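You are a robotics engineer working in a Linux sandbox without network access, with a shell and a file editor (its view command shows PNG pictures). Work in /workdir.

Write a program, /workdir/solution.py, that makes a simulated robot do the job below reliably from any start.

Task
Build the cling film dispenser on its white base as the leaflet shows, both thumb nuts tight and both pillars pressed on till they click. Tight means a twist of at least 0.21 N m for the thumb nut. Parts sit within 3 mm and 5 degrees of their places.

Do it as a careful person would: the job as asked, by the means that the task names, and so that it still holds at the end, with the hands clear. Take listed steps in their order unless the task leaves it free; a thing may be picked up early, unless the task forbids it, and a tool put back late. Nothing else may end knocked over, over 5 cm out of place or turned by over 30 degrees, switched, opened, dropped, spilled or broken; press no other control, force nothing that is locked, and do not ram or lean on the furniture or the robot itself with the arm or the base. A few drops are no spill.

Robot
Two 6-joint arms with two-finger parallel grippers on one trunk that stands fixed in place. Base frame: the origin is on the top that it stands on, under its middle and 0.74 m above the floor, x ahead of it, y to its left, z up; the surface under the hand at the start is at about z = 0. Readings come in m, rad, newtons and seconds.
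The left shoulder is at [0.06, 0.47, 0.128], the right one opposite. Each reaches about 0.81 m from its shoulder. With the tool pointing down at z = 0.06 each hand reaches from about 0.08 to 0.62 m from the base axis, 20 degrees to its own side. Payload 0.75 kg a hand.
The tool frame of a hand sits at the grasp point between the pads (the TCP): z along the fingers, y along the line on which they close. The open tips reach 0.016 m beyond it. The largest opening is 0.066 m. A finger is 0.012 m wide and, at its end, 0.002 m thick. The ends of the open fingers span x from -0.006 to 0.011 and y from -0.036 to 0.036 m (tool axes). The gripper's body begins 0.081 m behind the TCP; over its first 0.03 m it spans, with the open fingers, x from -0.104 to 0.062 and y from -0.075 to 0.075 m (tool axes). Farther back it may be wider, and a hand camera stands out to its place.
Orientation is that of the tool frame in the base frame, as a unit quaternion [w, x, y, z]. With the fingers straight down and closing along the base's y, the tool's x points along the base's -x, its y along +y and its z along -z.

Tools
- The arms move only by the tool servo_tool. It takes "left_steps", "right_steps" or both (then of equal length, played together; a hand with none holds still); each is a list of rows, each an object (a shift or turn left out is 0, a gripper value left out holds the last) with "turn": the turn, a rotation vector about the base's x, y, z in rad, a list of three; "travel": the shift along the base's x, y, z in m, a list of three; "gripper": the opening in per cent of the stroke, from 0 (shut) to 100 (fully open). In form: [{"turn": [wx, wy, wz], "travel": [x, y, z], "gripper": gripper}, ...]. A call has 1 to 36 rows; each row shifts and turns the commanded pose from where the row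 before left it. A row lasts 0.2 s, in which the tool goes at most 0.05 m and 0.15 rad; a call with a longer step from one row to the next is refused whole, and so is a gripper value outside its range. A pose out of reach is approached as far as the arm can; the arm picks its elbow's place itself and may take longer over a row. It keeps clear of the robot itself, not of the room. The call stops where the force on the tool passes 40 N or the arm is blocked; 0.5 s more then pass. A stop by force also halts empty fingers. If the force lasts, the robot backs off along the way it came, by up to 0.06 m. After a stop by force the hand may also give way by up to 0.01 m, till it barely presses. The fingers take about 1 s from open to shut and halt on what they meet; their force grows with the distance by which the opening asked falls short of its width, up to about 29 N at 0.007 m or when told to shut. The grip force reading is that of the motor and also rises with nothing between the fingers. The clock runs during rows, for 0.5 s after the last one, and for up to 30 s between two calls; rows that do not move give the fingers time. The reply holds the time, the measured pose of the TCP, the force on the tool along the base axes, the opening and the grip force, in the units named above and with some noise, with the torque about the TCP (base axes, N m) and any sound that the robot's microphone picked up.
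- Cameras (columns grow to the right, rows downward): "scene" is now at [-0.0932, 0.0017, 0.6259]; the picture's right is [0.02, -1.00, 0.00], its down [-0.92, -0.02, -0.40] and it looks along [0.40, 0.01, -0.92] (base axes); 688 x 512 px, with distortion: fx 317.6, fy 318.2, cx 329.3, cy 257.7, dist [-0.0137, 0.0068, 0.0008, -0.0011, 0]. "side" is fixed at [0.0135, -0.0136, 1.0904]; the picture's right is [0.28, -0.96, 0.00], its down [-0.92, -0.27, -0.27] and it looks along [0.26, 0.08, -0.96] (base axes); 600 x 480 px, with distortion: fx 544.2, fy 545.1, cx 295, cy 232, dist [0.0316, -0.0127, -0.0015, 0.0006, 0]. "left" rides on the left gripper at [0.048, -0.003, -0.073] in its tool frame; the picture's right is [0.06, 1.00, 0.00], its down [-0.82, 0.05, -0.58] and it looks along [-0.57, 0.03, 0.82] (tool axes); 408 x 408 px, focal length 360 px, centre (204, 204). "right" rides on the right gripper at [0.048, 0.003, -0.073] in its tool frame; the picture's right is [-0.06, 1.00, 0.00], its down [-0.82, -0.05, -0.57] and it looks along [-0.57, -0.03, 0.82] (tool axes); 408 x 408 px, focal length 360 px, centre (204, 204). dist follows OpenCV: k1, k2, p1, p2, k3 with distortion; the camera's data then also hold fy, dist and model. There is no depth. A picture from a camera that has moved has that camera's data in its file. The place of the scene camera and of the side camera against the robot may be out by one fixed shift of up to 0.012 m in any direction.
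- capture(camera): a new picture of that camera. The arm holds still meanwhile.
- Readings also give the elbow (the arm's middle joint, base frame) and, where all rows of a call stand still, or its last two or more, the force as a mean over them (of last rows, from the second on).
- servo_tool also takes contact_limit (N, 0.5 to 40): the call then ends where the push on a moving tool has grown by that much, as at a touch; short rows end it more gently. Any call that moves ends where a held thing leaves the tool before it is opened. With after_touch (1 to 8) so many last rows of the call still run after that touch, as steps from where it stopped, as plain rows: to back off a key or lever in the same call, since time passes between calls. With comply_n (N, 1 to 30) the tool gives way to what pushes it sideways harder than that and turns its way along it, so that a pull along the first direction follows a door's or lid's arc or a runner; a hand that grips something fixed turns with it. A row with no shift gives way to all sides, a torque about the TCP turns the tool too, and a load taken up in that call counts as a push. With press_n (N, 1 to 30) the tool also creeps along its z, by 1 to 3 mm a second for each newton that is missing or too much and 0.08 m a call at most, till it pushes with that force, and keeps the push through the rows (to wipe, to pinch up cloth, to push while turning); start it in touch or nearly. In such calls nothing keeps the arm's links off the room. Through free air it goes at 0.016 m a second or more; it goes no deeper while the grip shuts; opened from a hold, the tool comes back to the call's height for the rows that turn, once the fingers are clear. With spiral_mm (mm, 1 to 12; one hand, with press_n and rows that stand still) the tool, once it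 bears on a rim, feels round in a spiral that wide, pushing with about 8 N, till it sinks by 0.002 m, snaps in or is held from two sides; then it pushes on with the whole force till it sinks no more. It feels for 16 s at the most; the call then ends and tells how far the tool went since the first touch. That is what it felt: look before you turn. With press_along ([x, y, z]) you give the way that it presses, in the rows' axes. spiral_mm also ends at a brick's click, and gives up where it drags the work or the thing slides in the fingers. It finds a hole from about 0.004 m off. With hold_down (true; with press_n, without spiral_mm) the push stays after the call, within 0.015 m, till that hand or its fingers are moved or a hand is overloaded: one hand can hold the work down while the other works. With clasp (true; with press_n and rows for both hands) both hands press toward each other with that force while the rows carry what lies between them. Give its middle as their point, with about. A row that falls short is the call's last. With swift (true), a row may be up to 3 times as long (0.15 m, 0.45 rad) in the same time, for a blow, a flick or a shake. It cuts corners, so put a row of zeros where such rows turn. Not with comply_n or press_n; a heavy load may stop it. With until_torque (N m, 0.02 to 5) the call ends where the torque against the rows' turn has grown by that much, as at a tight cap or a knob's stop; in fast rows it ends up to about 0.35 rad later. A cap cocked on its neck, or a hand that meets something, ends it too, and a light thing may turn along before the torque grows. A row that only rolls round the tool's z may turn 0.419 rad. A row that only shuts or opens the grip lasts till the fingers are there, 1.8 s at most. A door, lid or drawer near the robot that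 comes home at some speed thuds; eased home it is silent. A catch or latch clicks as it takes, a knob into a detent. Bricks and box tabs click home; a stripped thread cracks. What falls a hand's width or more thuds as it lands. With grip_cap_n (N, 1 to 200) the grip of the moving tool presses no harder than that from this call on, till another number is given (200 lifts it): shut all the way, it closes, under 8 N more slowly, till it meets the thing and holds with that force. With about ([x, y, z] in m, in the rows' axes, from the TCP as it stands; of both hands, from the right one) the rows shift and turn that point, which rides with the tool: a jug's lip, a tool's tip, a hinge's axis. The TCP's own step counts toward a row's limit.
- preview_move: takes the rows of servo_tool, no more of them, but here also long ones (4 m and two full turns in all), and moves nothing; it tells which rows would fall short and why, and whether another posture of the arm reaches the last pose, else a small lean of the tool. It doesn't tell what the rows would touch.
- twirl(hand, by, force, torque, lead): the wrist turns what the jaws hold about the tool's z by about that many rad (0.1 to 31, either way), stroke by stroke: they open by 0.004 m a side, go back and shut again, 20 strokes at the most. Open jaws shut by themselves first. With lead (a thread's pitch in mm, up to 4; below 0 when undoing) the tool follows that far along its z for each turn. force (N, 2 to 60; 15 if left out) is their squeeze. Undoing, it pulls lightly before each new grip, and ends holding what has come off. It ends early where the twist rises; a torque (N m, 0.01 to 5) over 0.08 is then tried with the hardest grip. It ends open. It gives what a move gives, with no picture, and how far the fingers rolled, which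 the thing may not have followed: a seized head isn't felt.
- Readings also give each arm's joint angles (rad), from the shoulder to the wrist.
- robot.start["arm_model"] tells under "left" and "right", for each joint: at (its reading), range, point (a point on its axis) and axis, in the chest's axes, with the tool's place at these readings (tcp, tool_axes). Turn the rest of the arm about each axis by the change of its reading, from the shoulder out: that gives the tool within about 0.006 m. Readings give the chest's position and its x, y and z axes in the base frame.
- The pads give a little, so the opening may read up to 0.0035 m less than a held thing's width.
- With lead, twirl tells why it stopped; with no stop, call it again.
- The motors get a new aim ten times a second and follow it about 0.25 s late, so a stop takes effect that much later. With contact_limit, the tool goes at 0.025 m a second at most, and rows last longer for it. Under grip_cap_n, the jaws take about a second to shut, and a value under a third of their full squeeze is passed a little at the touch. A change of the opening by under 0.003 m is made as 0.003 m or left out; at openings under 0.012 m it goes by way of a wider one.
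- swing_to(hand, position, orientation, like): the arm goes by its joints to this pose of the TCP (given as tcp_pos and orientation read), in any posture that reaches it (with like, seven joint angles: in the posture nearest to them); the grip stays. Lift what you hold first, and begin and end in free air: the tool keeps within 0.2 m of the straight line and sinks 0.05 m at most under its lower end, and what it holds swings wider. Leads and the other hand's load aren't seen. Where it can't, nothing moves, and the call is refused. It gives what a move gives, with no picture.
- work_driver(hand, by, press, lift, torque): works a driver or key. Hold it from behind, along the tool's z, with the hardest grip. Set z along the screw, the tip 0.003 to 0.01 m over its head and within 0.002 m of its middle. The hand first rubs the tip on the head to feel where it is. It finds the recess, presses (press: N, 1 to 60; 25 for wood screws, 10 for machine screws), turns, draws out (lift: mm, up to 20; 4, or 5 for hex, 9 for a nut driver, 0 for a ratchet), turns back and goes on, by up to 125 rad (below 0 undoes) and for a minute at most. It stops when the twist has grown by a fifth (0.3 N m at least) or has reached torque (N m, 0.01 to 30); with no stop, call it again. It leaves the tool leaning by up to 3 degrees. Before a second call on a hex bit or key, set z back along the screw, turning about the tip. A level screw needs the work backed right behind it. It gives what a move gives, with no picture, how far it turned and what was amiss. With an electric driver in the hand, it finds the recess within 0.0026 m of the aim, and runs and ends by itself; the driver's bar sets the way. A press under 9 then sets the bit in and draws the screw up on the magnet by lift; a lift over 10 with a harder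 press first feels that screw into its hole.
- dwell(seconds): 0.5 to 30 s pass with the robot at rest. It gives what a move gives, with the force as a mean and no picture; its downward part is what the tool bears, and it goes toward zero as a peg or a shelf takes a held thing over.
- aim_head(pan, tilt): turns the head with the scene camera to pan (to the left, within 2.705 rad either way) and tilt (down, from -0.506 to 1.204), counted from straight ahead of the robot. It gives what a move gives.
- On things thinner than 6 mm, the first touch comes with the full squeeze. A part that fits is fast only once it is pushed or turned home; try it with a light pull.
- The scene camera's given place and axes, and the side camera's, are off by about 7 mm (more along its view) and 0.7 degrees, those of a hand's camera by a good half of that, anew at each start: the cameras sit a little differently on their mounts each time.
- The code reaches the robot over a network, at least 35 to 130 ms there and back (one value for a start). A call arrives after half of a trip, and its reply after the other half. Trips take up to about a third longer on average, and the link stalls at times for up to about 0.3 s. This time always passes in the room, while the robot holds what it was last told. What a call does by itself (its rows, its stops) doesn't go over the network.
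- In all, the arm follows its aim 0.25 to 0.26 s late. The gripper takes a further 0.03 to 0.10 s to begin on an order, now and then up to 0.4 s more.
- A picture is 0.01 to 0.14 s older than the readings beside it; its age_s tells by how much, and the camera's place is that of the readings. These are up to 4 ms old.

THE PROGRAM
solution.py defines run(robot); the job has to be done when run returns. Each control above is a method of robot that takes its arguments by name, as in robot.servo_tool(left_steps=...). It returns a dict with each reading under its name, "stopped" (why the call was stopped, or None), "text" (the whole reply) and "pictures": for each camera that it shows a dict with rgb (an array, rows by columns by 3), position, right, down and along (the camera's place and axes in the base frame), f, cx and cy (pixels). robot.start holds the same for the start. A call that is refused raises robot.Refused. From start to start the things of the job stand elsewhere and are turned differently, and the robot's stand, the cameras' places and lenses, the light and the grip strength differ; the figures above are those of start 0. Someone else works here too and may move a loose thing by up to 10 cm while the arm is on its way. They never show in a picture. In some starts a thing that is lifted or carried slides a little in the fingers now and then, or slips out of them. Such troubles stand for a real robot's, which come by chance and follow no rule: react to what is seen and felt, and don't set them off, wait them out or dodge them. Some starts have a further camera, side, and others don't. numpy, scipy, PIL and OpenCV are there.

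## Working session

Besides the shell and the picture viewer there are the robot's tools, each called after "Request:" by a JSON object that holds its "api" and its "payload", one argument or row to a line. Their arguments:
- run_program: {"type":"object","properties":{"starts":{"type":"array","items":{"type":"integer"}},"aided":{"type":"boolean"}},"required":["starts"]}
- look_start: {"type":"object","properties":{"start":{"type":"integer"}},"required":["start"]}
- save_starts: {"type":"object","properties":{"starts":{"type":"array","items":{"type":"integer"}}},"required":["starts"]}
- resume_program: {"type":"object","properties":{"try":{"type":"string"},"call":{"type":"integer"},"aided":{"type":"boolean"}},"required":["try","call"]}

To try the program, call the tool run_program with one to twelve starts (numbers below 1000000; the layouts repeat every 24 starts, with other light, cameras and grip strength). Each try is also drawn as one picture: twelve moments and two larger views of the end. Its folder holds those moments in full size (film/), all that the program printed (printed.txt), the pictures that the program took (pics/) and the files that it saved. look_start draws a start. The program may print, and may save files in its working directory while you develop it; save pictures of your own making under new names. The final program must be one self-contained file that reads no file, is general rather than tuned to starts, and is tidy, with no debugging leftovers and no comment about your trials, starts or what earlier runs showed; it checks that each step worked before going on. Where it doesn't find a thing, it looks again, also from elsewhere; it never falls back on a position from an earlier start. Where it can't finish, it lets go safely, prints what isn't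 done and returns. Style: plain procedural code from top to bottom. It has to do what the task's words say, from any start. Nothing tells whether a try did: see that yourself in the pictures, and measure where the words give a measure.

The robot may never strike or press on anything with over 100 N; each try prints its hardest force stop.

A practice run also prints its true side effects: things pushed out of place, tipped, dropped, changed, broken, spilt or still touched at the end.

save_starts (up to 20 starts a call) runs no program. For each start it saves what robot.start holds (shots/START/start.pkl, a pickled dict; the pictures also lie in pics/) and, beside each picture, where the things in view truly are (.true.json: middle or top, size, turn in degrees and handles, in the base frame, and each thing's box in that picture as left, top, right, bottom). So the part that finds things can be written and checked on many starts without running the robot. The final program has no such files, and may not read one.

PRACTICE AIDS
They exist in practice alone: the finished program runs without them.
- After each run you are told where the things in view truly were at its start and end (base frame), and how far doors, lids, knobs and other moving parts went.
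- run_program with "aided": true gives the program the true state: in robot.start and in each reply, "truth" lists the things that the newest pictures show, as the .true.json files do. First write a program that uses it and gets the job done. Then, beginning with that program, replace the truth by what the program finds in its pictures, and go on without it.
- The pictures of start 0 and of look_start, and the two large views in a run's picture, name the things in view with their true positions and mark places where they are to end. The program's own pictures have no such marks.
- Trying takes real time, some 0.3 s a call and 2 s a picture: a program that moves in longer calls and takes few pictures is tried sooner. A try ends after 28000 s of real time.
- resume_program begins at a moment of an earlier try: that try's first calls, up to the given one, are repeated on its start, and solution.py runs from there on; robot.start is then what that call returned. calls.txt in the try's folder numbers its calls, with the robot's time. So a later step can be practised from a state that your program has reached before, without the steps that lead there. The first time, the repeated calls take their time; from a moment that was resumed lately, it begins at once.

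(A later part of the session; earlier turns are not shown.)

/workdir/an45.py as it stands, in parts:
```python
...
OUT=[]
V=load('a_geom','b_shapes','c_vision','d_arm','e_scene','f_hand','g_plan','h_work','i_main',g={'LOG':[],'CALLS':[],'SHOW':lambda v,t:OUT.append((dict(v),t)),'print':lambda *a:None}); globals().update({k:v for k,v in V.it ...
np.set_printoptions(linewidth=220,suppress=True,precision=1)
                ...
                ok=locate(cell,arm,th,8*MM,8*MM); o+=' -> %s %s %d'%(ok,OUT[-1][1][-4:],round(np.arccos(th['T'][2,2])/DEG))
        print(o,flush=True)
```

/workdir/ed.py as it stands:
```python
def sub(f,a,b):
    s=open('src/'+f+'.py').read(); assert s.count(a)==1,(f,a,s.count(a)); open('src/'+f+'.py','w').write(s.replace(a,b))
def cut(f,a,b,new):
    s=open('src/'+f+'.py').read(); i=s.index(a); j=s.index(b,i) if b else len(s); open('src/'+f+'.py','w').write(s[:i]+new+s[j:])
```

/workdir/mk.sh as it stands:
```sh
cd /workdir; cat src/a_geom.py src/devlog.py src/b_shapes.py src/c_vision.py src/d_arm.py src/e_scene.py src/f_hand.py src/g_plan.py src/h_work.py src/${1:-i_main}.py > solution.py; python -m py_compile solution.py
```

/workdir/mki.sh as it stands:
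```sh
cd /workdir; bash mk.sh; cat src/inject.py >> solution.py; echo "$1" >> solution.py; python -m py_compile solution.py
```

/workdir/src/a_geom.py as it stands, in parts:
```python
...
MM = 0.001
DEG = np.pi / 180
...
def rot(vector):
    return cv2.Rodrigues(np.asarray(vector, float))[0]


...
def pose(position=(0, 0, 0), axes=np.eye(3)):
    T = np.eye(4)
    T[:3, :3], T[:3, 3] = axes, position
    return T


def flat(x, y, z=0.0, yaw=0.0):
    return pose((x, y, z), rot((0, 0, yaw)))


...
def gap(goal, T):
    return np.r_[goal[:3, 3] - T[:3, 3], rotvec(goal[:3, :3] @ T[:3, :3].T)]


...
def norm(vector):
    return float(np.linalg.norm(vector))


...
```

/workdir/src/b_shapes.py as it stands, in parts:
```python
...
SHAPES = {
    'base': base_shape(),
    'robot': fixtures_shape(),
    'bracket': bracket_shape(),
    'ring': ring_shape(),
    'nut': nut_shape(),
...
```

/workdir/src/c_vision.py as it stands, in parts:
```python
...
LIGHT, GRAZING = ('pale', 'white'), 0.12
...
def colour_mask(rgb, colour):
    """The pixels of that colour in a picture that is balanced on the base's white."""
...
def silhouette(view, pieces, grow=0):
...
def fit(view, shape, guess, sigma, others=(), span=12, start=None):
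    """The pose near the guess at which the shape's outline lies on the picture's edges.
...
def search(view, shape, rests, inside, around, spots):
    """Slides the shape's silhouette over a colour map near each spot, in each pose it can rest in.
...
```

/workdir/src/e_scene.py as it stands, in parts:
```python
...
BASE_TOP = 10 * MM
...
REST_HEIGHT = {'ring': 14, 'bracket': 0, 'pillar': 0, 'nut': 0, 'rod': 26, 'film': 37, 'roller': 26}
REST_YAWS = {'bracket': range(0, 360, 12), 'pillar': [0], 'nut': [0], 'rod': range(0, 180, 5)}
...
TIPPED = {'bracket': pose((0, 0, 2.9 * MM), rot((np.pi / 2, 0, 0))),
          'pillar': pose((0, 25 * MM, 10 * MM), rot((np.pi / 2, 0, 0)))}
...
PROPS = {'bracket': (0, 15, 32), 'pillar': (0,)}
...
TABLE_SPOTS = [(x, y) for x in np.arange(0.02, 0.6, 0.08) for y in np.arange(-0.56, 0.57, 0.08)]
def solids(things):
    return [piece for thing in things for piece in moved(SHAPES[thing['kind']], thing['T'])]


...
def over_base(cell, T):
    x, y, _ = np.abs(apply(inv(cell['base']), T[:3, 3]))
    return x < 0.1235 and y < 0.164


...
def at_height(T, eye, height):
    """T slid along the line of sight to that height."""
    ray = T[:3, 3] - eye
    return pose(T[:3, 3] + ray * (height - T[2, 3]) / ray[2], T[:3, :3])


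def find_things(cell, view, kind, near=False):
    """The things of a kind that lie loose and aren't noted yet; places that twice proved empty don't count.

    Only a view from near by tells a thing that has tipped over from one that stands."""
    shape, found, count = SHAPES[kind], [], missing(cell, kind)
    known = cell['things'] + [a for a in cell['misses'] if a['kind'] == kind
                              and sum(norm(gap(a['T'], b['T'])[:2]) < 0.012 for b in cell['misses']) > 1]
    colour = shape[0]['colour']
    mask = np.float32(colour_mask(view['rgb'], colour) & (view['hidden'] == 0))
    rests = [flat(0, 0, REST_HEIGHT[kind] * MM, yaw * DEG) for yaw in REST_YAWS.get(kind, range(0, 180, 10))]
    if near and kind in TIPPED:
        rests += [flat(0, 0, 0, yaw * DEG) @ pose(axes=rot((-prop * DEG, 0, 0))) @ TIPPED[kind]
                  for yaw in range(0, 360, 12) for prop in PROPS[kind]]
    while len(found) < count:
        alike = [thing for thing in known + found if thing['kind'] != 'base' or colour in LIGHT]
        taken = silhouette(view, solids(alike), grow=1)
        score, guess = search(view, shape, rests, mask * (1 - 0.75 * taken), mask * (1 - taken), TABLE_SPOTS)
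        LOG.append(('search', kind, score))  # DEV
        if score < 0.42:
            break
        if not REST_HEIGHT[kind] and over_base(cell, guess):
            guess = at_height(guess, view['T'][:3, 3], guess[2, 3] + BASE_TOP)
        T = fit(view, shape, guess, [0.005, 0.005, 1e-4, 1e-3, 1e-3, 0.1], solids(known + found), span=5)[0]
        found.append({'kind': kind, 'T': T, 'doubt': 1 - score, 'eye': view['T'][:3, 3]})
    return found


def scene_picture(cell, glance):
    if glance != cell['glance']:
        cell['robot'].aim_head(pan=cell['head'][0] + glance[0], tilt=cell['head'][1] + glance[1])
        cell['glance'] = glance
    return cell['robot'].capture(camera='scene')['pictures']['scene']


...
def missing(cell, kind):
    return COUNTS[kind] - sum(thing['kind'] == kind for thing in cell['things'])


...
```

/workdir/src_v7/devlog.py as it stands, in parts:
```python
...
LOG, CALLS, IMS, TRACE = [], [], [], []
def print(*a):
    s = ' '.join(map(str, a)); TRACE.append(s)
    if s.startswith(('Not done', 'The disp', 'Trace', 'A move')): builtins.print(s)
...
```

```bash
cd /workdir && python - <<'E'
from ed import *
cut('e_scene',"def find_things(","def scene_picture",'''def rests_of(kind, near):
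    """The ways in which a thing may rest, each in all its turns; only from near by is a tipped thing told apart."""
    yaws = REST_YAWS.get(kind, range(0, 180, 10))
    ways = [[flat(0, 0, REST_HEIGHT[kind] * MM, yaw * DEG) for yaw in yaws]]
    for prop in PROPS.get(kind, ()) if near else ():
        propped = pose(axes=rot((-prop * DEG, 0, 0))) @ TIPPED[kind]
        ways.append([flat(0, 0, 0, yaw * DEG) @ propped for yaw in range(0, 360, 12)])
    return ways


def find_things(cell, view, kind, near=False):
    """The things of a kind that lie loose and aren't noted yet; places that twice proved empty don't count."""
    shape, found, count, eye = SHAPES[kind], [], missing(cell, kind), view['T'][:3, 3]
    known = cell['things'] + [a for a in cell['misses'] if a['kind'] == kind
                              and sum(norm(gap(a['T'], b['T'])[:2]) < 0.012 for b in cell['misses']) > 1]
    colour, sigma = shape[0]['colour'], [0.005, 0.005, 1e-4, 1e-3, 1e-3, 0.1]
    mask = np.float32(colour_mask(view['rgb'], colour) & (view['hidden'] == 0))
    while len(found) < count:
        alike = [thing for thing in known + found if thing['kind'] != 'base' or colour in LIGHT]
        taken, options = silhouette(view, solids(alike), grow=1), []
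        for rests in rests_of(kind, near):
            score, guess = search(view, shape, rests, mask * (1 - 0.75 * taken), mask * (1 - taken), TABLE_SPOTS)
            LOG.append(('search', kind, score))  # DEV
            if not REST_HEIGHT[kind] and over_base(cell, guess):
                guess = at_height(guess, eye, guess[2, 3] + BASE_TOP)
            if score > 0.42:
                T, share, _ = fit(view, shape, guess, sigma, solids(known + found), span=12 if near else 5)
                options.append((score + share, {'kind': kind, 'T': T, 'doubt': 1 - score, 'eye': eye}))
        if near: print('   options', [(round(v, 2), round(t['doubt'], 2), round(np.arccos(min(1, t['T'][2, 2])) / DEG)) for v, t in options])  # DEV
        if not options:
            break
        found.append(max(options, key=lambda entry: entry[0])[1])
    return found


''')
E
sed -i "s/'print':lambda \*a:None/'print':lambda *a:OPT.append(a[1]) if 'options' in a[0] else None/; s/^OUT=\[\]/OUT=[];OPT=[]/; s/print(o,flush=True)/print(o[:200],'\\\\n      ',OPT[:1],flush=True); OPT.clear()/" an45.py
python an45.py "(0,15,30)" > v/p1.txt; cat v/p1.txt | sed 's/np.float64//g'
```

```text
022_start15 58 truth [([0.326, -0.257], 0), ([0.424, -0.377], 0)]  | [ 338.5 -285.5] tilt 0 doubt 0.16 | [ 446.  -348.9] tilt 0 doubt 0.27 
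       [[(1.84, 0.16, 0), (1.04, 0.23, 90), (0.72, 0.36, 75), (0.86, 0.43, 60)]]
022_start15 108 truth [([0.364, 0.107], 90), ([0.424, -0.377], 0)]  | [372.  147.4] tilt 90 doubt 0.19 -> True 0.84 89 
       [[(1.17, 0.28, 0), (1.77, 0.19, 90), (1.18, 0.13, 75), (0.88, 0.29, 60)]]
022_start15 141 truth [([0.33, 0.112], 90), ([0.424, -0.377], 0)]  | [340.4 153.7] tilt 90 doubt 0.05 -> True 0.82 90 
       [[(1.25, 0.22, 0), (1.95, 0.05, 90), (1.16, 0.19, 75), (0.84, 0.32, 60)]]
022_start15 180 truth [([0.33, 0.063], 90), ([0.424, -0.377], 0)]  | [339.3 104.4] tilt 90 doubt 0.02 -> True 0.83 90 
       [[(1.25, 0.22, 0), (1.98, 0.02, 90), (1.19, 0.17, 75), (0.85, 0.32, 60)]]
022_start15 211 truth [([0.329, 0.114], 90), ([0.424, -0.377], 0)]  | [338.7 155.8] tilt 90 doubt 0.03 -> True 0.83 90 
       [[(1.25, 0.21, 0), (1.97, 0.03, 90), (1.18, 0.18, 75), (0.84, 0.32, 60)]]
022_start2 43 truth [([0.332, -0.17], 0), ([0.45, -0.358], 0)]  | [ 334. -207.] tilt 0 doubt 0.07 | [ 461.4 -301.5] tilt 90 doubt 0.53 
       [[(1.93, 0.07, 0), (1.32, 0.18, 90), (0.94, 0.27, 75), (0.76, 0.38, 60)]]
022_start2 65 truth [([0.338, -0.175], 0), ([0.45, -0.358], 0)]  | [ 338.6 -211. ] tilt 0 doubt 0.02 
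       [[(1.98, 0.02, 0), (1.32, 0.19, 90), (0.9, 0.28, 75), (0.69, 0.41, 60)]]
022_start2 108 truth [([0.358, 0.105], 90), ([0.45, -0.358], 0)]  | [360.3 137.2] tilt 90 doubt 0.18 -> True 0.78 90 
       [[(1.12, 0.3, 0), (1.8, 0.18, 90), (1.22, 0.18, 75), (0.85, 0.3, 60)]]
022_start2 142 truth [([0.329, 0.113], 90), ([0.45, -0.358], 0)]  | [335.2 145. ] tilt 90 doubt 0.03 -> True 0.88 90 
       [[(1.25, 0.22, 0), (1.96, 0.03, 90), (1.17, 0.19, 75), (0.83, 0.32, 60)]]
022_start2 176 truth [([0.331, 0.062], 90), ([0.45, -0.358], 0)]  | [338.3  94.6] tilt 90 doubt 0.04 -> True 0.83 90 
       [[(1.24, 0.22, 0), (1.95, 0.04, 90), (1.15, 0.19, 75), (0.84, 0.32, 60)]]
022_start21 58 truth [([0.365, -0.264], 90), ([0.506, -0.301], 0)]  | [ 497.6 -277.1] tilt 0 doubt 0.14 | [ 372.4 -225.4] tilt 90 doubt 0.15 -> True 0.90 90 
       [[(1.83, 0.14, 0), (1.63, 0.15, 90), (1.1, 0.18, 75), (0.87, 0.29, 60)]]
022_start21 90 truth [([0.363, -0.214], 90), ([0.506, -0.301], 0)]  | [ 497.5 -277. ] tilt 0 doubt 0.22 | [ 370.9 -175.1] tilt 90 doubt 0.12 -> True 0.87 90 
       [[(1.78, 0.22, 0), (1.57, 0.12, 90), (1.17, 0.16, 75), (1.01, 0.22, 60)]]
022_start21 128 truth [([0.33, -0.011], 90), ([0.506, -0.301], 0)]  | [341.7 -50.3] tilt 90 doubt 0.02 -> True 0.89 90 | [ 282.6 -415. ] tilt 90 doubt 0.03 -> False 0.00 90 
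       [[(0.93, 0.07, 0), (1.91, 0.02, 90), (0.93, 0.07, 75), (1.14, 0.16, 60)]]
022_start21 159 truth [([0.33, -0.013], 90), ([0.506, -0.301], 0)]  | [341.2 -52.2] tilt 90 doubt 0.04 -> True 0.84 90 | [ 322.6 -377.6] tilt 60 doubt 0.18 -> False 0.00 60 
       [[(0.93, 0.07, 0), (1.88, 0.04, 90), (1.25, 0.11, 75), (1.15, 0.16, 60)]]
022_start21 168 truth [([0.33, -0.013], 90), ([0.506, -0.301], 0)]  | [340.8 -52.1] tilt 90 doubt 0.03 -> True 0.86 90 | [ 239.4 -339.8] tilt 90 doubt 0.11 -> False 0.00 90 
       [[(0.93, 0.29, 0), (1.91, 0.03, 90), (1.28, 0.1, 75), (1.21, 0.16, 60)]]
022_start21 176 truth [([0.33, -0.013], 90), ([0.506, -0.301], 0)]  | [341.2 -52.6] tilt 90 doubt 0.04 -> False 0.00 90 | [ 268.4 -347.3] tilt 90 doubt 0.12 -> False 0.00 90 
       [[(0.92, 0.29, 0), (1.88, 0.04, 90), (1.28, 0.1, 75), (1.2, 0.16, 60)]]
022_start34 58 truth [([0.367, -0.168], 0), ([0.471, -0.304], 0)]  | [ 375.1 -207.3] tilt 0 doubt 0.18 
       [[(1.82, 0.18, 0), (1.03, 0.3, 90), (0.88, 0.37, 75), (0.65, 0.48, 60)]]
022_start34 103 truth [([0.367, 0.223], 0), ([0.471, -0.304], 0)]  | [365.8 181.9] tilt 0 doubt 0.03 
       [[(1.86, 0.03, 0), (1.02, 0.2, 90), (1.09, 0.24, 75), (0.98, 0.25, 60)]]
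022_start34 126 truth [([0.384, 0.125], 90), ([0.471, -0.304], 0)]  | [374.7 151.1] tilt 90 doubt 0.12 -> True 0.79 90 
       [[(1.19, 0.22, 0), (1.86, 0.12, 90), (1.37, 0.15, 75), (1.07, 0.26, 60)]]
022_start34 160 truth [([0.33, 0.163], 90), ([0.471, -0.304], 0)]  | [329.4 190.4] tilt 90 doubt 0.04 -> True 0.83 90 
       [[(1.24, 0.22, 0), (1.96, 0.04, 90), (1.14, 0.2, 75), (0.84, 0.33, 60)]]
022_start34 193 truth [([0.329, 0.162], 90), ([0.471, -0.304], 0)]  | [328.3 190.4] tilt 90 doubt 0.03 -> True 0.88 90 
       [[(1.25, 0.22, 0), (1.95, 0.03, 90), (1.14, 0.21, 75), (0.87, 0.32, 60)]]
022_start34 201 truth [([0.329, 0.162], 90), ([0.471, -0.304], 0)]  | [328.5 189.8] tilt 90 doubt 0.06 -> True 0.79 90 
       [[(0.98, 0.25, 0), (1.93, 0.06, 90), (0.99, 0.26, 75), (0.81, 0.36, 60)]]
023_start15 57 truth [([0.355, -0.268], 90), ([0.424, -0.372], 0)]  | [ 364.  -227.7] tilt 90 doubt 0.03 -> True 0.92 90 
       [[(1.0, 0.26, 0), (1.78, 0.03, 90), (1.01, 0.22, 75), (0.87, 0.29, 60)]]
023_start15 111 truth [([0.346, 0.099], 90), ([0.424, -0.372], 0)]  | [356.8 139.7] tilt 90 doubt 0.04 -> True 0.82 90 
       [[(1.25, 0.21, 0), (1.96, 0.04, 90), (1.19, 0.14, 75), (0.9, 0.3, 60)]]
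023_start15 184 truth [([0.365, 0.173], 0), ([0.473, -0.296], 90)]  | [ 460.4 -328.1] tilt 90 doubt 0.11 -> True 0.81 90 | [ 245.6 -345.3] tilt 0 doubt 0.50 
       [[(1.19, 0.25, 0), (1.85, 0.11, 90), (1.17, 0.21, 75), (0.89, 0.31, 60)]]
023_start2 57 truth [([0.358, -0.217], 0), ([0.45, -0.358], 0)]  | [ 360.4 -253.2] tilt 0 doubt 0.08 | [ 460.5 -301.4] tilt 90 doubt 0.53 
       [[(1.91, 0.08, 0), (1.31, 0.22, 90), (1.16, 0.27, 75), (0.74, 0.42, 60)]]
023_start2 65 truth [([0.277, -0.17], 0), ([0.45, -0.358], 0)]  | [ 304.5 -212.8] tilt 0 doubt 0.29 | [ 457.2 -297.6] tilt 0 doubt 0.53 
       [[(1.16, 0.29, 0), (1.1, 0.35, 90), (0.71, 0.41, 75), (0.56, 0.52, 60)]]
023_start2 112 truth [([0.366, 0.173], 0), ([0.45, -0.358], 0)]  | [365.1 174. ] tilt 60 doubt 0.24 -> False 0.34 60 
       [[(0.85, 0.33, 0), (0.83, 0.34, 90), (0.89, 0.26, 75), (0.95, 0.24, 60)]]
023_start2 161 truth [([0.366, 0.173], 0), ([0.454, -0.355], 0)]  | [ 471.7 -334.2] tilt 0 doubt 0.05 | [ 318.8 -411.4] tilt 90 doubt 0.53 
       [[(1.94, 0.05, 0), (1.0, 0.22, 90), (0.99, 0.22, 75), (0.91, 0.27, 60)]]
023_start21 58 truth [([0.366, -0.263], 90), ([0.43, -0.347], 0)]  | [ 367.4 -226.2] tilt 90 doubt 0.04 -> True 0.90 90 | [ 423.1 -322.4] tilt 0 doubt 0.41 
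       [[(1.0, 0.26, 0), (1.77, 0.04, 90), (1.16, 0.22, 75), (0.87, 0.31, 60)]]
023_start21 133 truth [([0.362, 0.088], 90), ([0.43, -0.347], 0)]  | [373.5 125.8] tilt 90 doubt 0.23 -> True 0.81 89 
       [[(1.07, 0.29, 0), (1.68, 0.23, 90), (0.83, 0.3, 75), (0.94, 0.31, 60)]]
023_start21 208 truth [([0.367, 0.173], 0), ([0.422, -0.335], 0)]  | [ 419.1 -307.7] tilt 0 doubt 0.04 
       [[(1.94, 0.04, 0), (1.26, 0.21, 90), (0.68, 0.39, 75), (0.64, 0.47, 60)]]
023_start34 59 truth [([0.368, -0.228], 90), ([0.472, -0.307], 0)]  | [ 358.5 -202.2] tilt 90 doubt 0.10 -> True 0.94 90 
       [[(0.97, 0.27, 0), (1.75, 0.1, 90), (1.15, 0.21, 75), (0.83, 0.29, 60)]]
023_start34 110 truth [([0.369, 0.149], 90), ([0.472, -0.308], 0)]  | [366.  175.9] tilt 90 doubt 0.18 -> True 0.83 89 
       [[(1.17, 0.28, 0), (1.78, 0.18, 90), (1.25, 0.14, 75), (0.88, 0.29, 60)]]
023_start34 184 truth [([0.366, 0.223], 0), ([0.475, -0.297], 0)]  | [ 482.5 -278.4] tilt 0 doubt 0.07 
       [[(1.91, 0.07, 0), (1.01, 0.22, 90), (1.05, 0.24, 75), (0.92, 0.28, 60)]]
027_start5 53 truth [([0.366, -0.289], 72), ([0.437, -0.381], 0)]  | [ 350.2 -249.2] tilt 75 doubt 0.24 -> True 0.67 74 
       [[(0.89, 0.35, 0), (0.88, 0.3, 90), (1.27, 0.24, 75), (1.09, 0.2, 60)]]
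027_start5 149 truth [([0.366, -0.289], 72), ([0.365, 0.174], 0)]  | [358.8 153.5] tilt 0 doubt 0.00 | [ 352.4 -254.4] tilt 60 doubt 0.19 -> True 0.84 72 
       [[(1.97, 0.0, 0), (1.71, 0.02, 90), (1.56, 0.06, 75), (1.53, 0.09, 60)]]
027_start5 158 truth [([0.366, -0.289], 72), ([0.365, 0.174], 0)]  | [ 351.2 -249.1] tilt 75 doubt 0.21 -> True 0.87 73 
       [[(0.88, 0.35, 0), (1.03, 0.31, 90), (1.49, 0.21, 75), (1.16, 0.16, 60)]]
027_start5 198 truth [([0.366, -0.289], 72), ([0.365, 0.174], 0)]  | [358.1 153.6] tilt 0 doubt 0.00 | [ 351.9 -254.3] tilt 60 doubt 0.19 -> True 0.89 72 
       [[(1.97, 0.0, 0), (1.72, 0.01, 90), (1.77, 0.03, 75), (1.57, 0.09, 60)]]
027_start5 207 truth [([0.366, -0.289], 72), ([0.365, 0.174], 0)]  | [ 350.8 -249.3] tilt 75 doubt 0.21 -> True 0.85 73 | [ 249.4 -384.8] tilt 90 doubt 0.57 
       [[(0.89, 0.35, 0), (1.02, 0.32, 90), (1.45, 0.21, 75), (1.1, 0.16, 60)]]
027_start5 249 truth [([0.366, -0.289], 72), ([0.365, 0.174], 0)]  | [358.4 152.9] tilt 0 doubt 0.00 | [ 352.4 -254.3] tilt 60 doubt 0.19 -> False 0.00 60 
       [[(2.0, 0.0, 0), (1.7, 0.02, 90), (1.67, 0.04, 75), (1.54, 0.09, 60)]]
```

```bash
cd /workdir && bash mki.sh "SCRIPT.update({'bracket':['tip','none','none','tip']}); all_steps = job_steps; job_steps = lambda: all_steps()[:2]"
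```

```text
(no output)
```

Request:
{"api": "run_program", "payload": {
  "starts": [5,7,11,13,3,19,1,16],
  "aided": true
}}

```text
start 5: the program ran to its end; ended at 402 s after 198 calls; force stops 0; side effects: none; picture: runs/028_start5/film.png
truly, at the start (base frame, m): side bracket middle [0.365, -0.217, 0.039], turned 98.0 degrees; side bracket middle [0.434, -0.369, 0.039], turned -111.0 degrees; cup ring middle [0.276, -0.378, 0.018], turned -82.0 degrees; roller middle [0.348, 0.368, 0.026], turned -77.0 degrees; guide rod middle [0.294, 0.356, 0.026], turned -77.0 degrees; roller middle [0.409, 0.381, 0.026], turned -77.0 degrees; guide rod middle [0.462, 0.393, 0.026], turned -77.0 degrees; narrow film roll middle [0.533, 0.409, 0.037], turned -77.0 degrees; thumb nut middle [0.174, -0.185, 0.01], turned -83.0 degrees; pillar middle [0.258, -0.162, 0.029], turned -102.0 degrees; thumb nut middle [0.192, -0.241, 0.01], turned -111.0 degrees; pillar middle [0.26, -0.216, 0.029], turned -84.0 degrees; leaflet middle [0.58, -0.048, 0.133], turned -90.0 degrees; roller rack middle [0.419, 0.384, 0.016], turned -77.0 degrees; ring stand middle [0.276, -0.378, 0.007], turned -82.0 degrees
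truly, at the end (base frame, m): side bracket middle [0.365, 0.174, 0.049], turned 90.0 degrees; side bracket middle [0.435, -0.381, 0.039], turned -111.0 degrees; cup ring middle [0.276, -0.378, 0.018], turned -82.0 degrees; roller middle [0.348, 0.368, 0.026], turned -77.0 degrees; guide rod middle [0.294, 0.356, 0.026], turned -77.0 degrees; roller middle [0.409, 0.381, 0.026], turned -77.0 degrees; guide rod middle [0.462, 0.393, 0.026], turned -77.0 degrees; narrow film roll middle [0.533, 0.409, 0.037], turned -77.0 degrees; thumb nut middle [0.174, -0.185, 0.01], turned -83.0 degrees; pillar middle [0.258, -0.162, 0.029], turned -102.0 degrees; thumb nut middle [0.192, -0.241, 0.01], turned -111.0 degrees; pillar middle [0.26, -0.216, 0.029], turned -84.0 degrees; ring stand middle [0.276, -0.378, 0.007], turned -82.0 degrees; roller rack middle [0.419, 0.384, 0.016], turned -77.0 degrees; leaflet middle [0.589, -0.029, 0.133], turned -89.0 degrees
Not done: right side bracket

start 7: the program ran to its end; ended at 375 s after 174 calls; force stops 1, the hardest at 51 N; side effects: none; picture: runs/028_start7/film.png
truly, at the start (base frame, m): side bracket middle [0.358, -0.218, 0.039], turned 93.0 degrees; side bracket middle [0.374, -0.347, 0.039], turned -109.0 degrees; cup ring middle [0.092, -0.23, 0.018], turned -83.0 degrees; roller middle [0.309, 0.435, 0.026], turned -121.0 degrees; guide rod middle [0.262, 0.464, 0.026], turned -121.0 degrees; roller middle [0.362, 0.403, 0.026], turned -121.0 degrees; guide rod middle [0.409, 0.375, 0.026], turned -121.0 degrees; narrow film roll middle [0.471, 0.338, 0.037], turned -121.0 degrees; thumb nut middle [0.237, -0.155, 0.01], turned -91.0 degrees; pillar middle [0.151, -0.105, 0.029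], turned -90.0 degrees; thumb nut middle [0.217, -0.216, 0.01], turned -94.0 degrees; pillar middle [0.301, -0.147, 0.029], turned -107.0 degrees; roller rack middle [0.371, 0.398, 0.016], turned -121.0 degrees; leaflet middle [0.558, -0.029, 0.133], turned -90.0 degrees; ring stand middle [0.092, -0.23, 0.007], turned -83.0 degrees
truly, at the end (base frame, m): side bracket middle [0.365, -0.074, 0.049], turned -90.0 degrees; side bracket middle [0.366, 0.173, 0.049], turned 90.0 degrees; cup ring middle [0.092, -0.23, 0.018], turned -83.0 degrees; roller middle [0.309, 0.435, 0.026], turned -121.0 degrees; guide rod middle [0.262, 0.464, 0.026], turned -121.0 degrees; roller middle [0.362, 0.403, 0.026], turned -121.0 degrees; guide rod middle [0.409, 0.375, 0.026], turned -121.0 degrees; narrow film roll middle [0.471, 0.338, 0.037], turned -121.0 degrees; thumb nut middle [0.237, -0.155, 0.01], turned -91.0 degrees; pillar middle [0.151, -0.105, 0.029], turned -90.0 degrees; thumb nut middle [0.217, -0.216, 0.01], turned -94.0 degrees; pillar middle [0.301, -0.147, 0.029], turned -107.0 degrees; roller rack middle [0.371, 0.398, 0.016], turned -121.0 degrees; ring stand middle [0.092, -0.23, 0.007], turned -83.0 degrees
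The dispenser is built.

start 11: the program ran to its end; ended at 316 s after 142 calls; force stops 0; side effects: none; picture: runs/028_start11/film.png
truly, at the start (base frame, m): side bracket middle [0.377, -0.198, 0.039], turned 73.0 degrees; side bracket middle [0.457, -0.356, 0.039], turned -99.0 degrees; cup ring middle [0.258, -0.388, 0.018], turned -76.0 degrees; roller middle [0.347, 0.35, 0.026], turned -73.0 degrees; guide rod middle [0.294, 0.334, 0.026], turned -73.0 degrees; roller middle [0.406, 0.368, 0.026], turned -73.0 degrees; guide rod middle [0.459, 0.385, 0.026], turned -73.0 degrees; narrow film roll middle [0.528, 0.406, 0.037], turned -73.0 degrees; thumb nut middle [0.093, -0.068, 0.01], turned -110.0 degrees; pillar middle [0.243, -0.167, 0.029], turned -87.0 degrees; thumb nut middle [0.1, -0.211, 0.01], turned -91.0 degrees; pillar middle [0.149, -0.173, 0.029], turned -123.0 degrees; roller rack middle [0.416, 0.372, 0.016], turned -73.0 degrees; leaflet middle [0.574, -0.035, 0.133], turned -92.0 degrees; ring stand middle [0.258, -0.388, 0.007], turned -76.0 degrees
truly, at the end (base frame, m): side bracket middle [0.366, -0.073, 0.049], turned -90.0 degrees; side bracket middle [0.366, 0.173, 0.049], turned 90.0 degrees; cup ring middle [0.258, -0.388, 0.018], turned -76.0 degrees; roller middle [0.347, 0.35, 0.026], turned -73.0 degrees; guide rod middle [0.294, 0.334, 0.026], turned -73.0 degrees; roller middle [0.406, 0.368, 0.026], turned -73.0 degrees; guide rod middle [0.459, 0.385, 0.026], turned -73.0 degrees; narrow film roll middle [0.528, 0.406, 0.037], turned -73.0 degrees; thumb nut middle [0.093, -0.068, 0.01], turned -110.0 degrees; pillar middle [0.243, -0.167, 0.029], turned -87.0 degrees; thumb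 nut middle [0.1, -0.211, 0.01], turned -91.0 degrees; pillar middle [0.149, -0.173, 0.029], turned -123.0 degrees; ring stand middle [0.258, -0.388, 0.007], turned -76.0 degrees; roller rack middle [0.416, 0.372, 0.016], turned -73.0 degrees
The dispenser is built.

start 13: the program ran to its end; ended at 246 s after 108 calls; force stops 0; side effects: none; picture: runs/028_start13/film.png
truly, at the start (base frame, m): side bracket middle [0.369, -0.222, 0.039], turned 83.0 degrees; side bracket middle [0.419, -0.335, 0.039], turned -95.0 degrees; cup ring middle [0.229, -0.366, 0.018], turned -86.0 degrees; roller middle [0.312, 0.418, 0.026], turned -117.0 degrees; guide rod middle [0.263, 0.443, 0.026], turned -117.0 degrees; roller middle [0.367, 0.39, 0.026], turned -117.0 degrees; guide rod middle [0.416, 0.364, 0.026], turned -117.0 degrees; narrow film roll middle [0.48, 0.331, 0.037], turned -117.0 degrees; thumb nut middle [0.156, -0.188, 0.01], turned -84.0 degrees; pillar middle [0.255, -0.169, 0.029], turned -105.0 degrees; thumb nut middle [0.195, -0.243, 0.01], turned -100.0 degrees; pillar middle [0.143, -0.114, 0.029], turned -95.0 degrees; roller rack middle [0.376, 0.385, 0.016], turned -117.0 degrees; leaflet middle [0.559, 0.001, 0.133], turned -90.0 degrees; ring stand middle [0.229, -0.366, 0.007], turned -86.0 degrees
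truly, at the end (base frame, m): side bracket middle [0.336, -0.17, 0.039], turned 83.0 degrees; side bracket middle [0.418, -0.349, 0.039], turned -97.0 degrees; cup ring middle [0.229, -0.366, 0.018], turned -86.0 degrees; roller middle [0.312, 0.418, 0.026], turned -117.0 degrees; guide rod middle [0.263, 0.443, 0.026], turned -117.0 degrees; roller middle [0.367, 0.39, 0.026], turned -117.0 degrees; guide rod middle [0.416, 0.364, 0.026], turned -117.0 degrees; narrow film roll middle [0.48, 0.331, 0.037], turned -117.0 degrees; thumb nut middle [0.156, -0.188, 0.01], turned -84.0 degrees; pillar middle [0.255, -0.169, 0.029], turned -105.0 degrees; thumb nut middle [0.195, -0.243, 0.01], turned -100.0 degrees; pillar middle [0.143, -0.114, 0.029], turned -95.0 degrees; ring stand middle [0.229, -0.366, 0.007], turned -86.0 degrees; roller rack middle [0.376, 0.385, 0.016], turned -117.0 degrees; leaflet middle [0.567, 0.028, 0.133], turned -89.0 degrees
Not done: left side bracket, right side bracket

start 3: the program ran to its end; ended at 501 s after 242 calls; force stops 0; side effects: none; picture: runs/028_start3/film.png
truly, at the start (base frame, m): side bracket middle [0.376, -0.213, 0.039], turned 83.0 degrees; side bracket middle [0.407, -0.347, 0.039], turned -123.0 degrees; cup ring middle [0.222, -0.374, 0.018], turned -68.0 degrees; roller middle [0.37, 0.361, 0.026], turned -93.0 degrees; guide rod middle [0.315, 0.364, 0.026], turned -93.0 degrees; roller middle [0.432, 0.358, 0.026], turned -93.0 degrees; guide rod middle [0.487, 0.355, 0.026], turned -93.0 degrees; narrow film roll middle [0.559, 0.351, 0.037], turned -93.0 degrees; thumb nut middle [0.1, -0.064, 0.01], turned -123.0 degrees; pillar middle [0.151, -0.132, 0.029],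 turned -114.0 degrees; thumb nut middle [0.075, -0.204, 0.01], turned -107.0 degrees; pillar middle [0.149, -0.181, 0.029], turned -69.0 degrees; leaflet middle [0.575, 0.007, 0.133], turned -87.0 degrees; roller rack middle [0.443, 0.357, 0.016], turned -93.0 degrees; ring stand middle [0.222, -0.374, 0.007], turned -68.0 degrees
truly, at the end (base frame, m): side bracket middle [0.366, -0.074, 0.049], turned -90.0 degrees; side bracket middle [0.367, 0.172, 0.049], turned 90.0 degrees; cup ring middle [0.222, -0.374, 0.018], turned -68.0 degrees; roller middle [0.37, 0.361, 0.026], turned -93.0 degrees; guide rod middle [0.315, 0.364, 0.026], turned -93.0 degrees; roller middle [0.432, 0.358, 0.026], turned -93.0 degrees; guide rod middle [0.487, 0.355, 0.026], turned -93.0 degrees; narrow film roll middle [0.559, 0.351, 0.037], turned -93.0 degrees; thumb nut middle [0.1, -0.064, 0.01], turned -123.0 degrees; pillar middle [0.151, -0.132, 0.029], turned -114.0 degrees; thumb nut middle [0.075, -0.204, 0.01], turned -107.0 degrees; pillar middle [0.149, -0.181, 0.029], turned -69.0 degrees; ring stand middle [0.222, -0.374, 0.007], turned -68.0 degrees; roller rack middle [0.443, 0.357, 0.016], turned -93.0 degrees
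The dispenser is built.

start 19: the program ran to its end; ended at 389 s after 176 calls; force stops 0; side effects: none; picture: runs/028_start19/film.png
truly, at the start (base frame, m): side bracket middle [0.362, -0.196, 0.039], turned 87.0 degrees; side bracket middle [0.45, -0.347, 0.039], turned -88.0 degrees; cup ring middle [0.293, -0.407, 0.018], turned -94.0 degrees; roller middle [0.309, 0.405, 0.026], turned -87.0 degrees; guide rod middle [0.254, 0.402, 0.026], turned -87.0 degrees; roller middle [0.371, 0.409, 0.026], turned -87.0 degrees; guide rod middle [0.426, 0.412, 0.026], turned -87.0 degrees; narrow film roll middle [0.498, 0.415, 0.037], turned -87.0 degrees; thumb nut middle [0.253, -0.228, 0.01], turned -114.0 degrees; pillar middle [0.139, -0.165, 0.029], turned -52.0 degrees; thumb nut middle [0.082, -0.217, 0.01], turned -102.0 degrees; pillar middle [0.26, -0.17, 0.029], turned -90.0 degrees; roller rack middle [0.382, 0.409, 0.016], turned -87.0 degrees; leaflet middle [0.568, 0.019, 0.133], turned -88.0 degrees
truly, at the end (base frame, m): side bracket middle [0.366, -0.074, 0.049], turned -90.0 degrees; side bracket middle [0.366, 0.173, 0.049], turned 90.0 degrees; cup ring middle [0.293, -0.407, 0.018], turned -94.0 degrees; roller middle [0.309, 0.405, 0.026], turned -87.0 degrees; guide rod middle [0.254, 0.402, 0.026], turned -87.0 degrees; roller middle [0.371, 0.409, 0.026], turned -87.0 degrees; guide rod middle [0.426, 0.412, 0.026], turned -87.0 degrees; narrow film roll middle [0.498, 0.415, 0.037], turned -87.0 degrees; thumb nut middle [0.253, -0.228, 0.01], turned -114.0 degrees; pillar middle [0.139, -0.165, 0.029], turned -52.0 degrees; thumb nut middle [0.082, -0.217, 0.01], turned -102.0 degrees; pillar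 middle [0.26, -0.17, 0.029], turned -90.0 degrees; ring stand middle [0.293, -0.407, 0.007], turned -94.0 degrees; roller rack middle [0.382, 0.409, 0.016], turned -87.0 degrees
The dispenser is built.

start 1: the program ran to its end; ended at 265 s after 114 calls; force stops 0; side effects: none; picture: runs/028_start1/film.png
truly, at the start (base frame, m): side bracket middle [0.361, -0.277, 0.039], turned 85.0 degrees; side bracket middle [0.419, -0.382, 0.039], turned -95.0 degrees; cup ring middle [0.241, -0.492, 0.018], turned -113.0 degrees; roller middle [0.154, 0.248, 0.026], turned -87.0 degrees; guide rod middle [0.099, 0.245, 0.026], turned -87.0 degrees; roller middle [0.215, 0.252, 0.026], turned -87.0 degrees; guide rod middle [0.27, 0.255, 0.026], turned -87.0 degrees; narrow film roll middle [0.343, 0.259, 0.037], turned -87.0 degrees; thumb nut middle [0.194, -0.267, 0.01], turned -99.0 degrees; pillar middle [0.244, -0.28, 0.029], turned -93.0 degrees; thumb nut middle [0.127, -0.287, 0.01], turned -88.0 degrees; pillar middle [0.245, -0.363, 0.029], turned -83.0 degrees; roller rack middle [0.226, 0.252, 0.016], turned -87.0 degrees; leaflet middle [0.573, -0.075, 0.133], turned -86.0 degrees; ring stand middle [0.241, -0.492, 0.007], turned -113.0 degrees
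truly, at the end (base frame, m): side bracket middle [0.366, 0.073, 0.049], turned 90.0 degrees; side bracket middle [0.366, -0.173, 0.049], turned -90.0 degrees; cup ring middle [0.241, -0.492, 0.018], turned -113.0 degrees; roller middle [0.154, 0.248, 0.026], turned -87.0 degrees; guide rod middle [0.099, 0.245, 0.026], turned -87.0 degrees; roller middle [0.215, 0.252, 0.026], turned -87.0 degrees; guide rod middle [0.27, 0.255, 0.026], turned -87.0 degrees; narrow film roll middle [0.343, 0.259, 0.037], turned -87.0 degrees; thumb nut middle [0.194, -0.267, 0.01], turned -99.0 degrees; pillar middle [0.244, -0.28, 0.029], turned -93.0 degrees; thumb nut middle [0.127, -0.287, 0.01], turned -88.0 degrees; pillar middle [0.245, -0.363, 0.029], turned -83.0 degrees; ring stand middle [0.241, -0.492, 0.007], turned -113.0 degrees; roller rack middle [0.226, 0.252, 0.016], turned -87.0 degrees
The dispenser is built.

start 16: the program ran to its end; ended at 269 s after 115 calls; force stops 0; side effects: none; picture: runs/028_start16/film.png
truly, at the start (base frame, m): side bracket middle [0.378, -0.329, 0.039], turned 70.0 degrees; side bracket middle [0.411, -0.479, 0.039], turned -80.0 degrees; cup ring middle [0.25, -0.507, 0.018], turned -104.0 degrees; roller middle [0.214, 0.266, 0.026], turned -75.0 degrees; guide rod middle [0.161, 0.251, 0.026], turned -75.0 degrees; roller middle [0.273, 0.282, 0.026], turned -75.0 degrees; guide rod middle [0.326, 0.297, 0.026], turned -75.0 degrees; narrow film roll middle [0.396, 0.316, 0.037], turned -75.0 degrees; thumb nut middle [0.082, -0.178, 0.01], turned -88.0 degrees; pillar middle [0.252, -0.271, 0.029], turned -85.0 degrees; thumb nut middle [0.089, -0.285, 0.01], turned -58.0 degrees; pillar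 middle [0.135, -0.308, 0.029], turned -91.0 degrees; roller rack middle [0.284, 0.285, 0.016], turned -75.0 degrees; leaflet middle [0.574, -0.12, 0.133], turned -88.0 degrees; ring stand middle [0.25, -0.507, 0.007], turned -104.0 degrees
truly, at the end (base frame, m): side bracket middle [0.367, -0.173, 0.049], turned -90.0 degrees; side bracket middle [0.367, 0.073, 0.049], turned 90.0 degrees; cup ring middle [0.25, -0.507, 0.018], turned -104.0 degrees; roller middle [0.214, 0.266, 0.026], turned -75.0 degrees; guide rod middle [0.161, 0.251, 0.026], turned -75.0 degrees; roller middle [0.273, 0.282, 0.026], turned -75.0 degrees; guide rod middle [0.326, 0.297, 0.026], turned -75.0 degrees; narrow film roll middle [0.396, 0.316, 0.037], turned -75.0 degrees; thumb nut middle [0.082, -0.178, 0.01], turned -88.0 degrees; pillar middle [0.252, -0.271, 0.029], turned -85.0 degrees; thumb nut middle [0.089, -0.285, 0.01], turned -58.0 degrees; pillar middle [0.135, -0.308, 0.029], turned -91.0 degrees; ring stand middle [0.25, -0.507, 0.007], turned -104.0 degrees; roller rack middle [0.284, 0.285, 0.016], turned -75.0 degrees
The dispenser is built.
```

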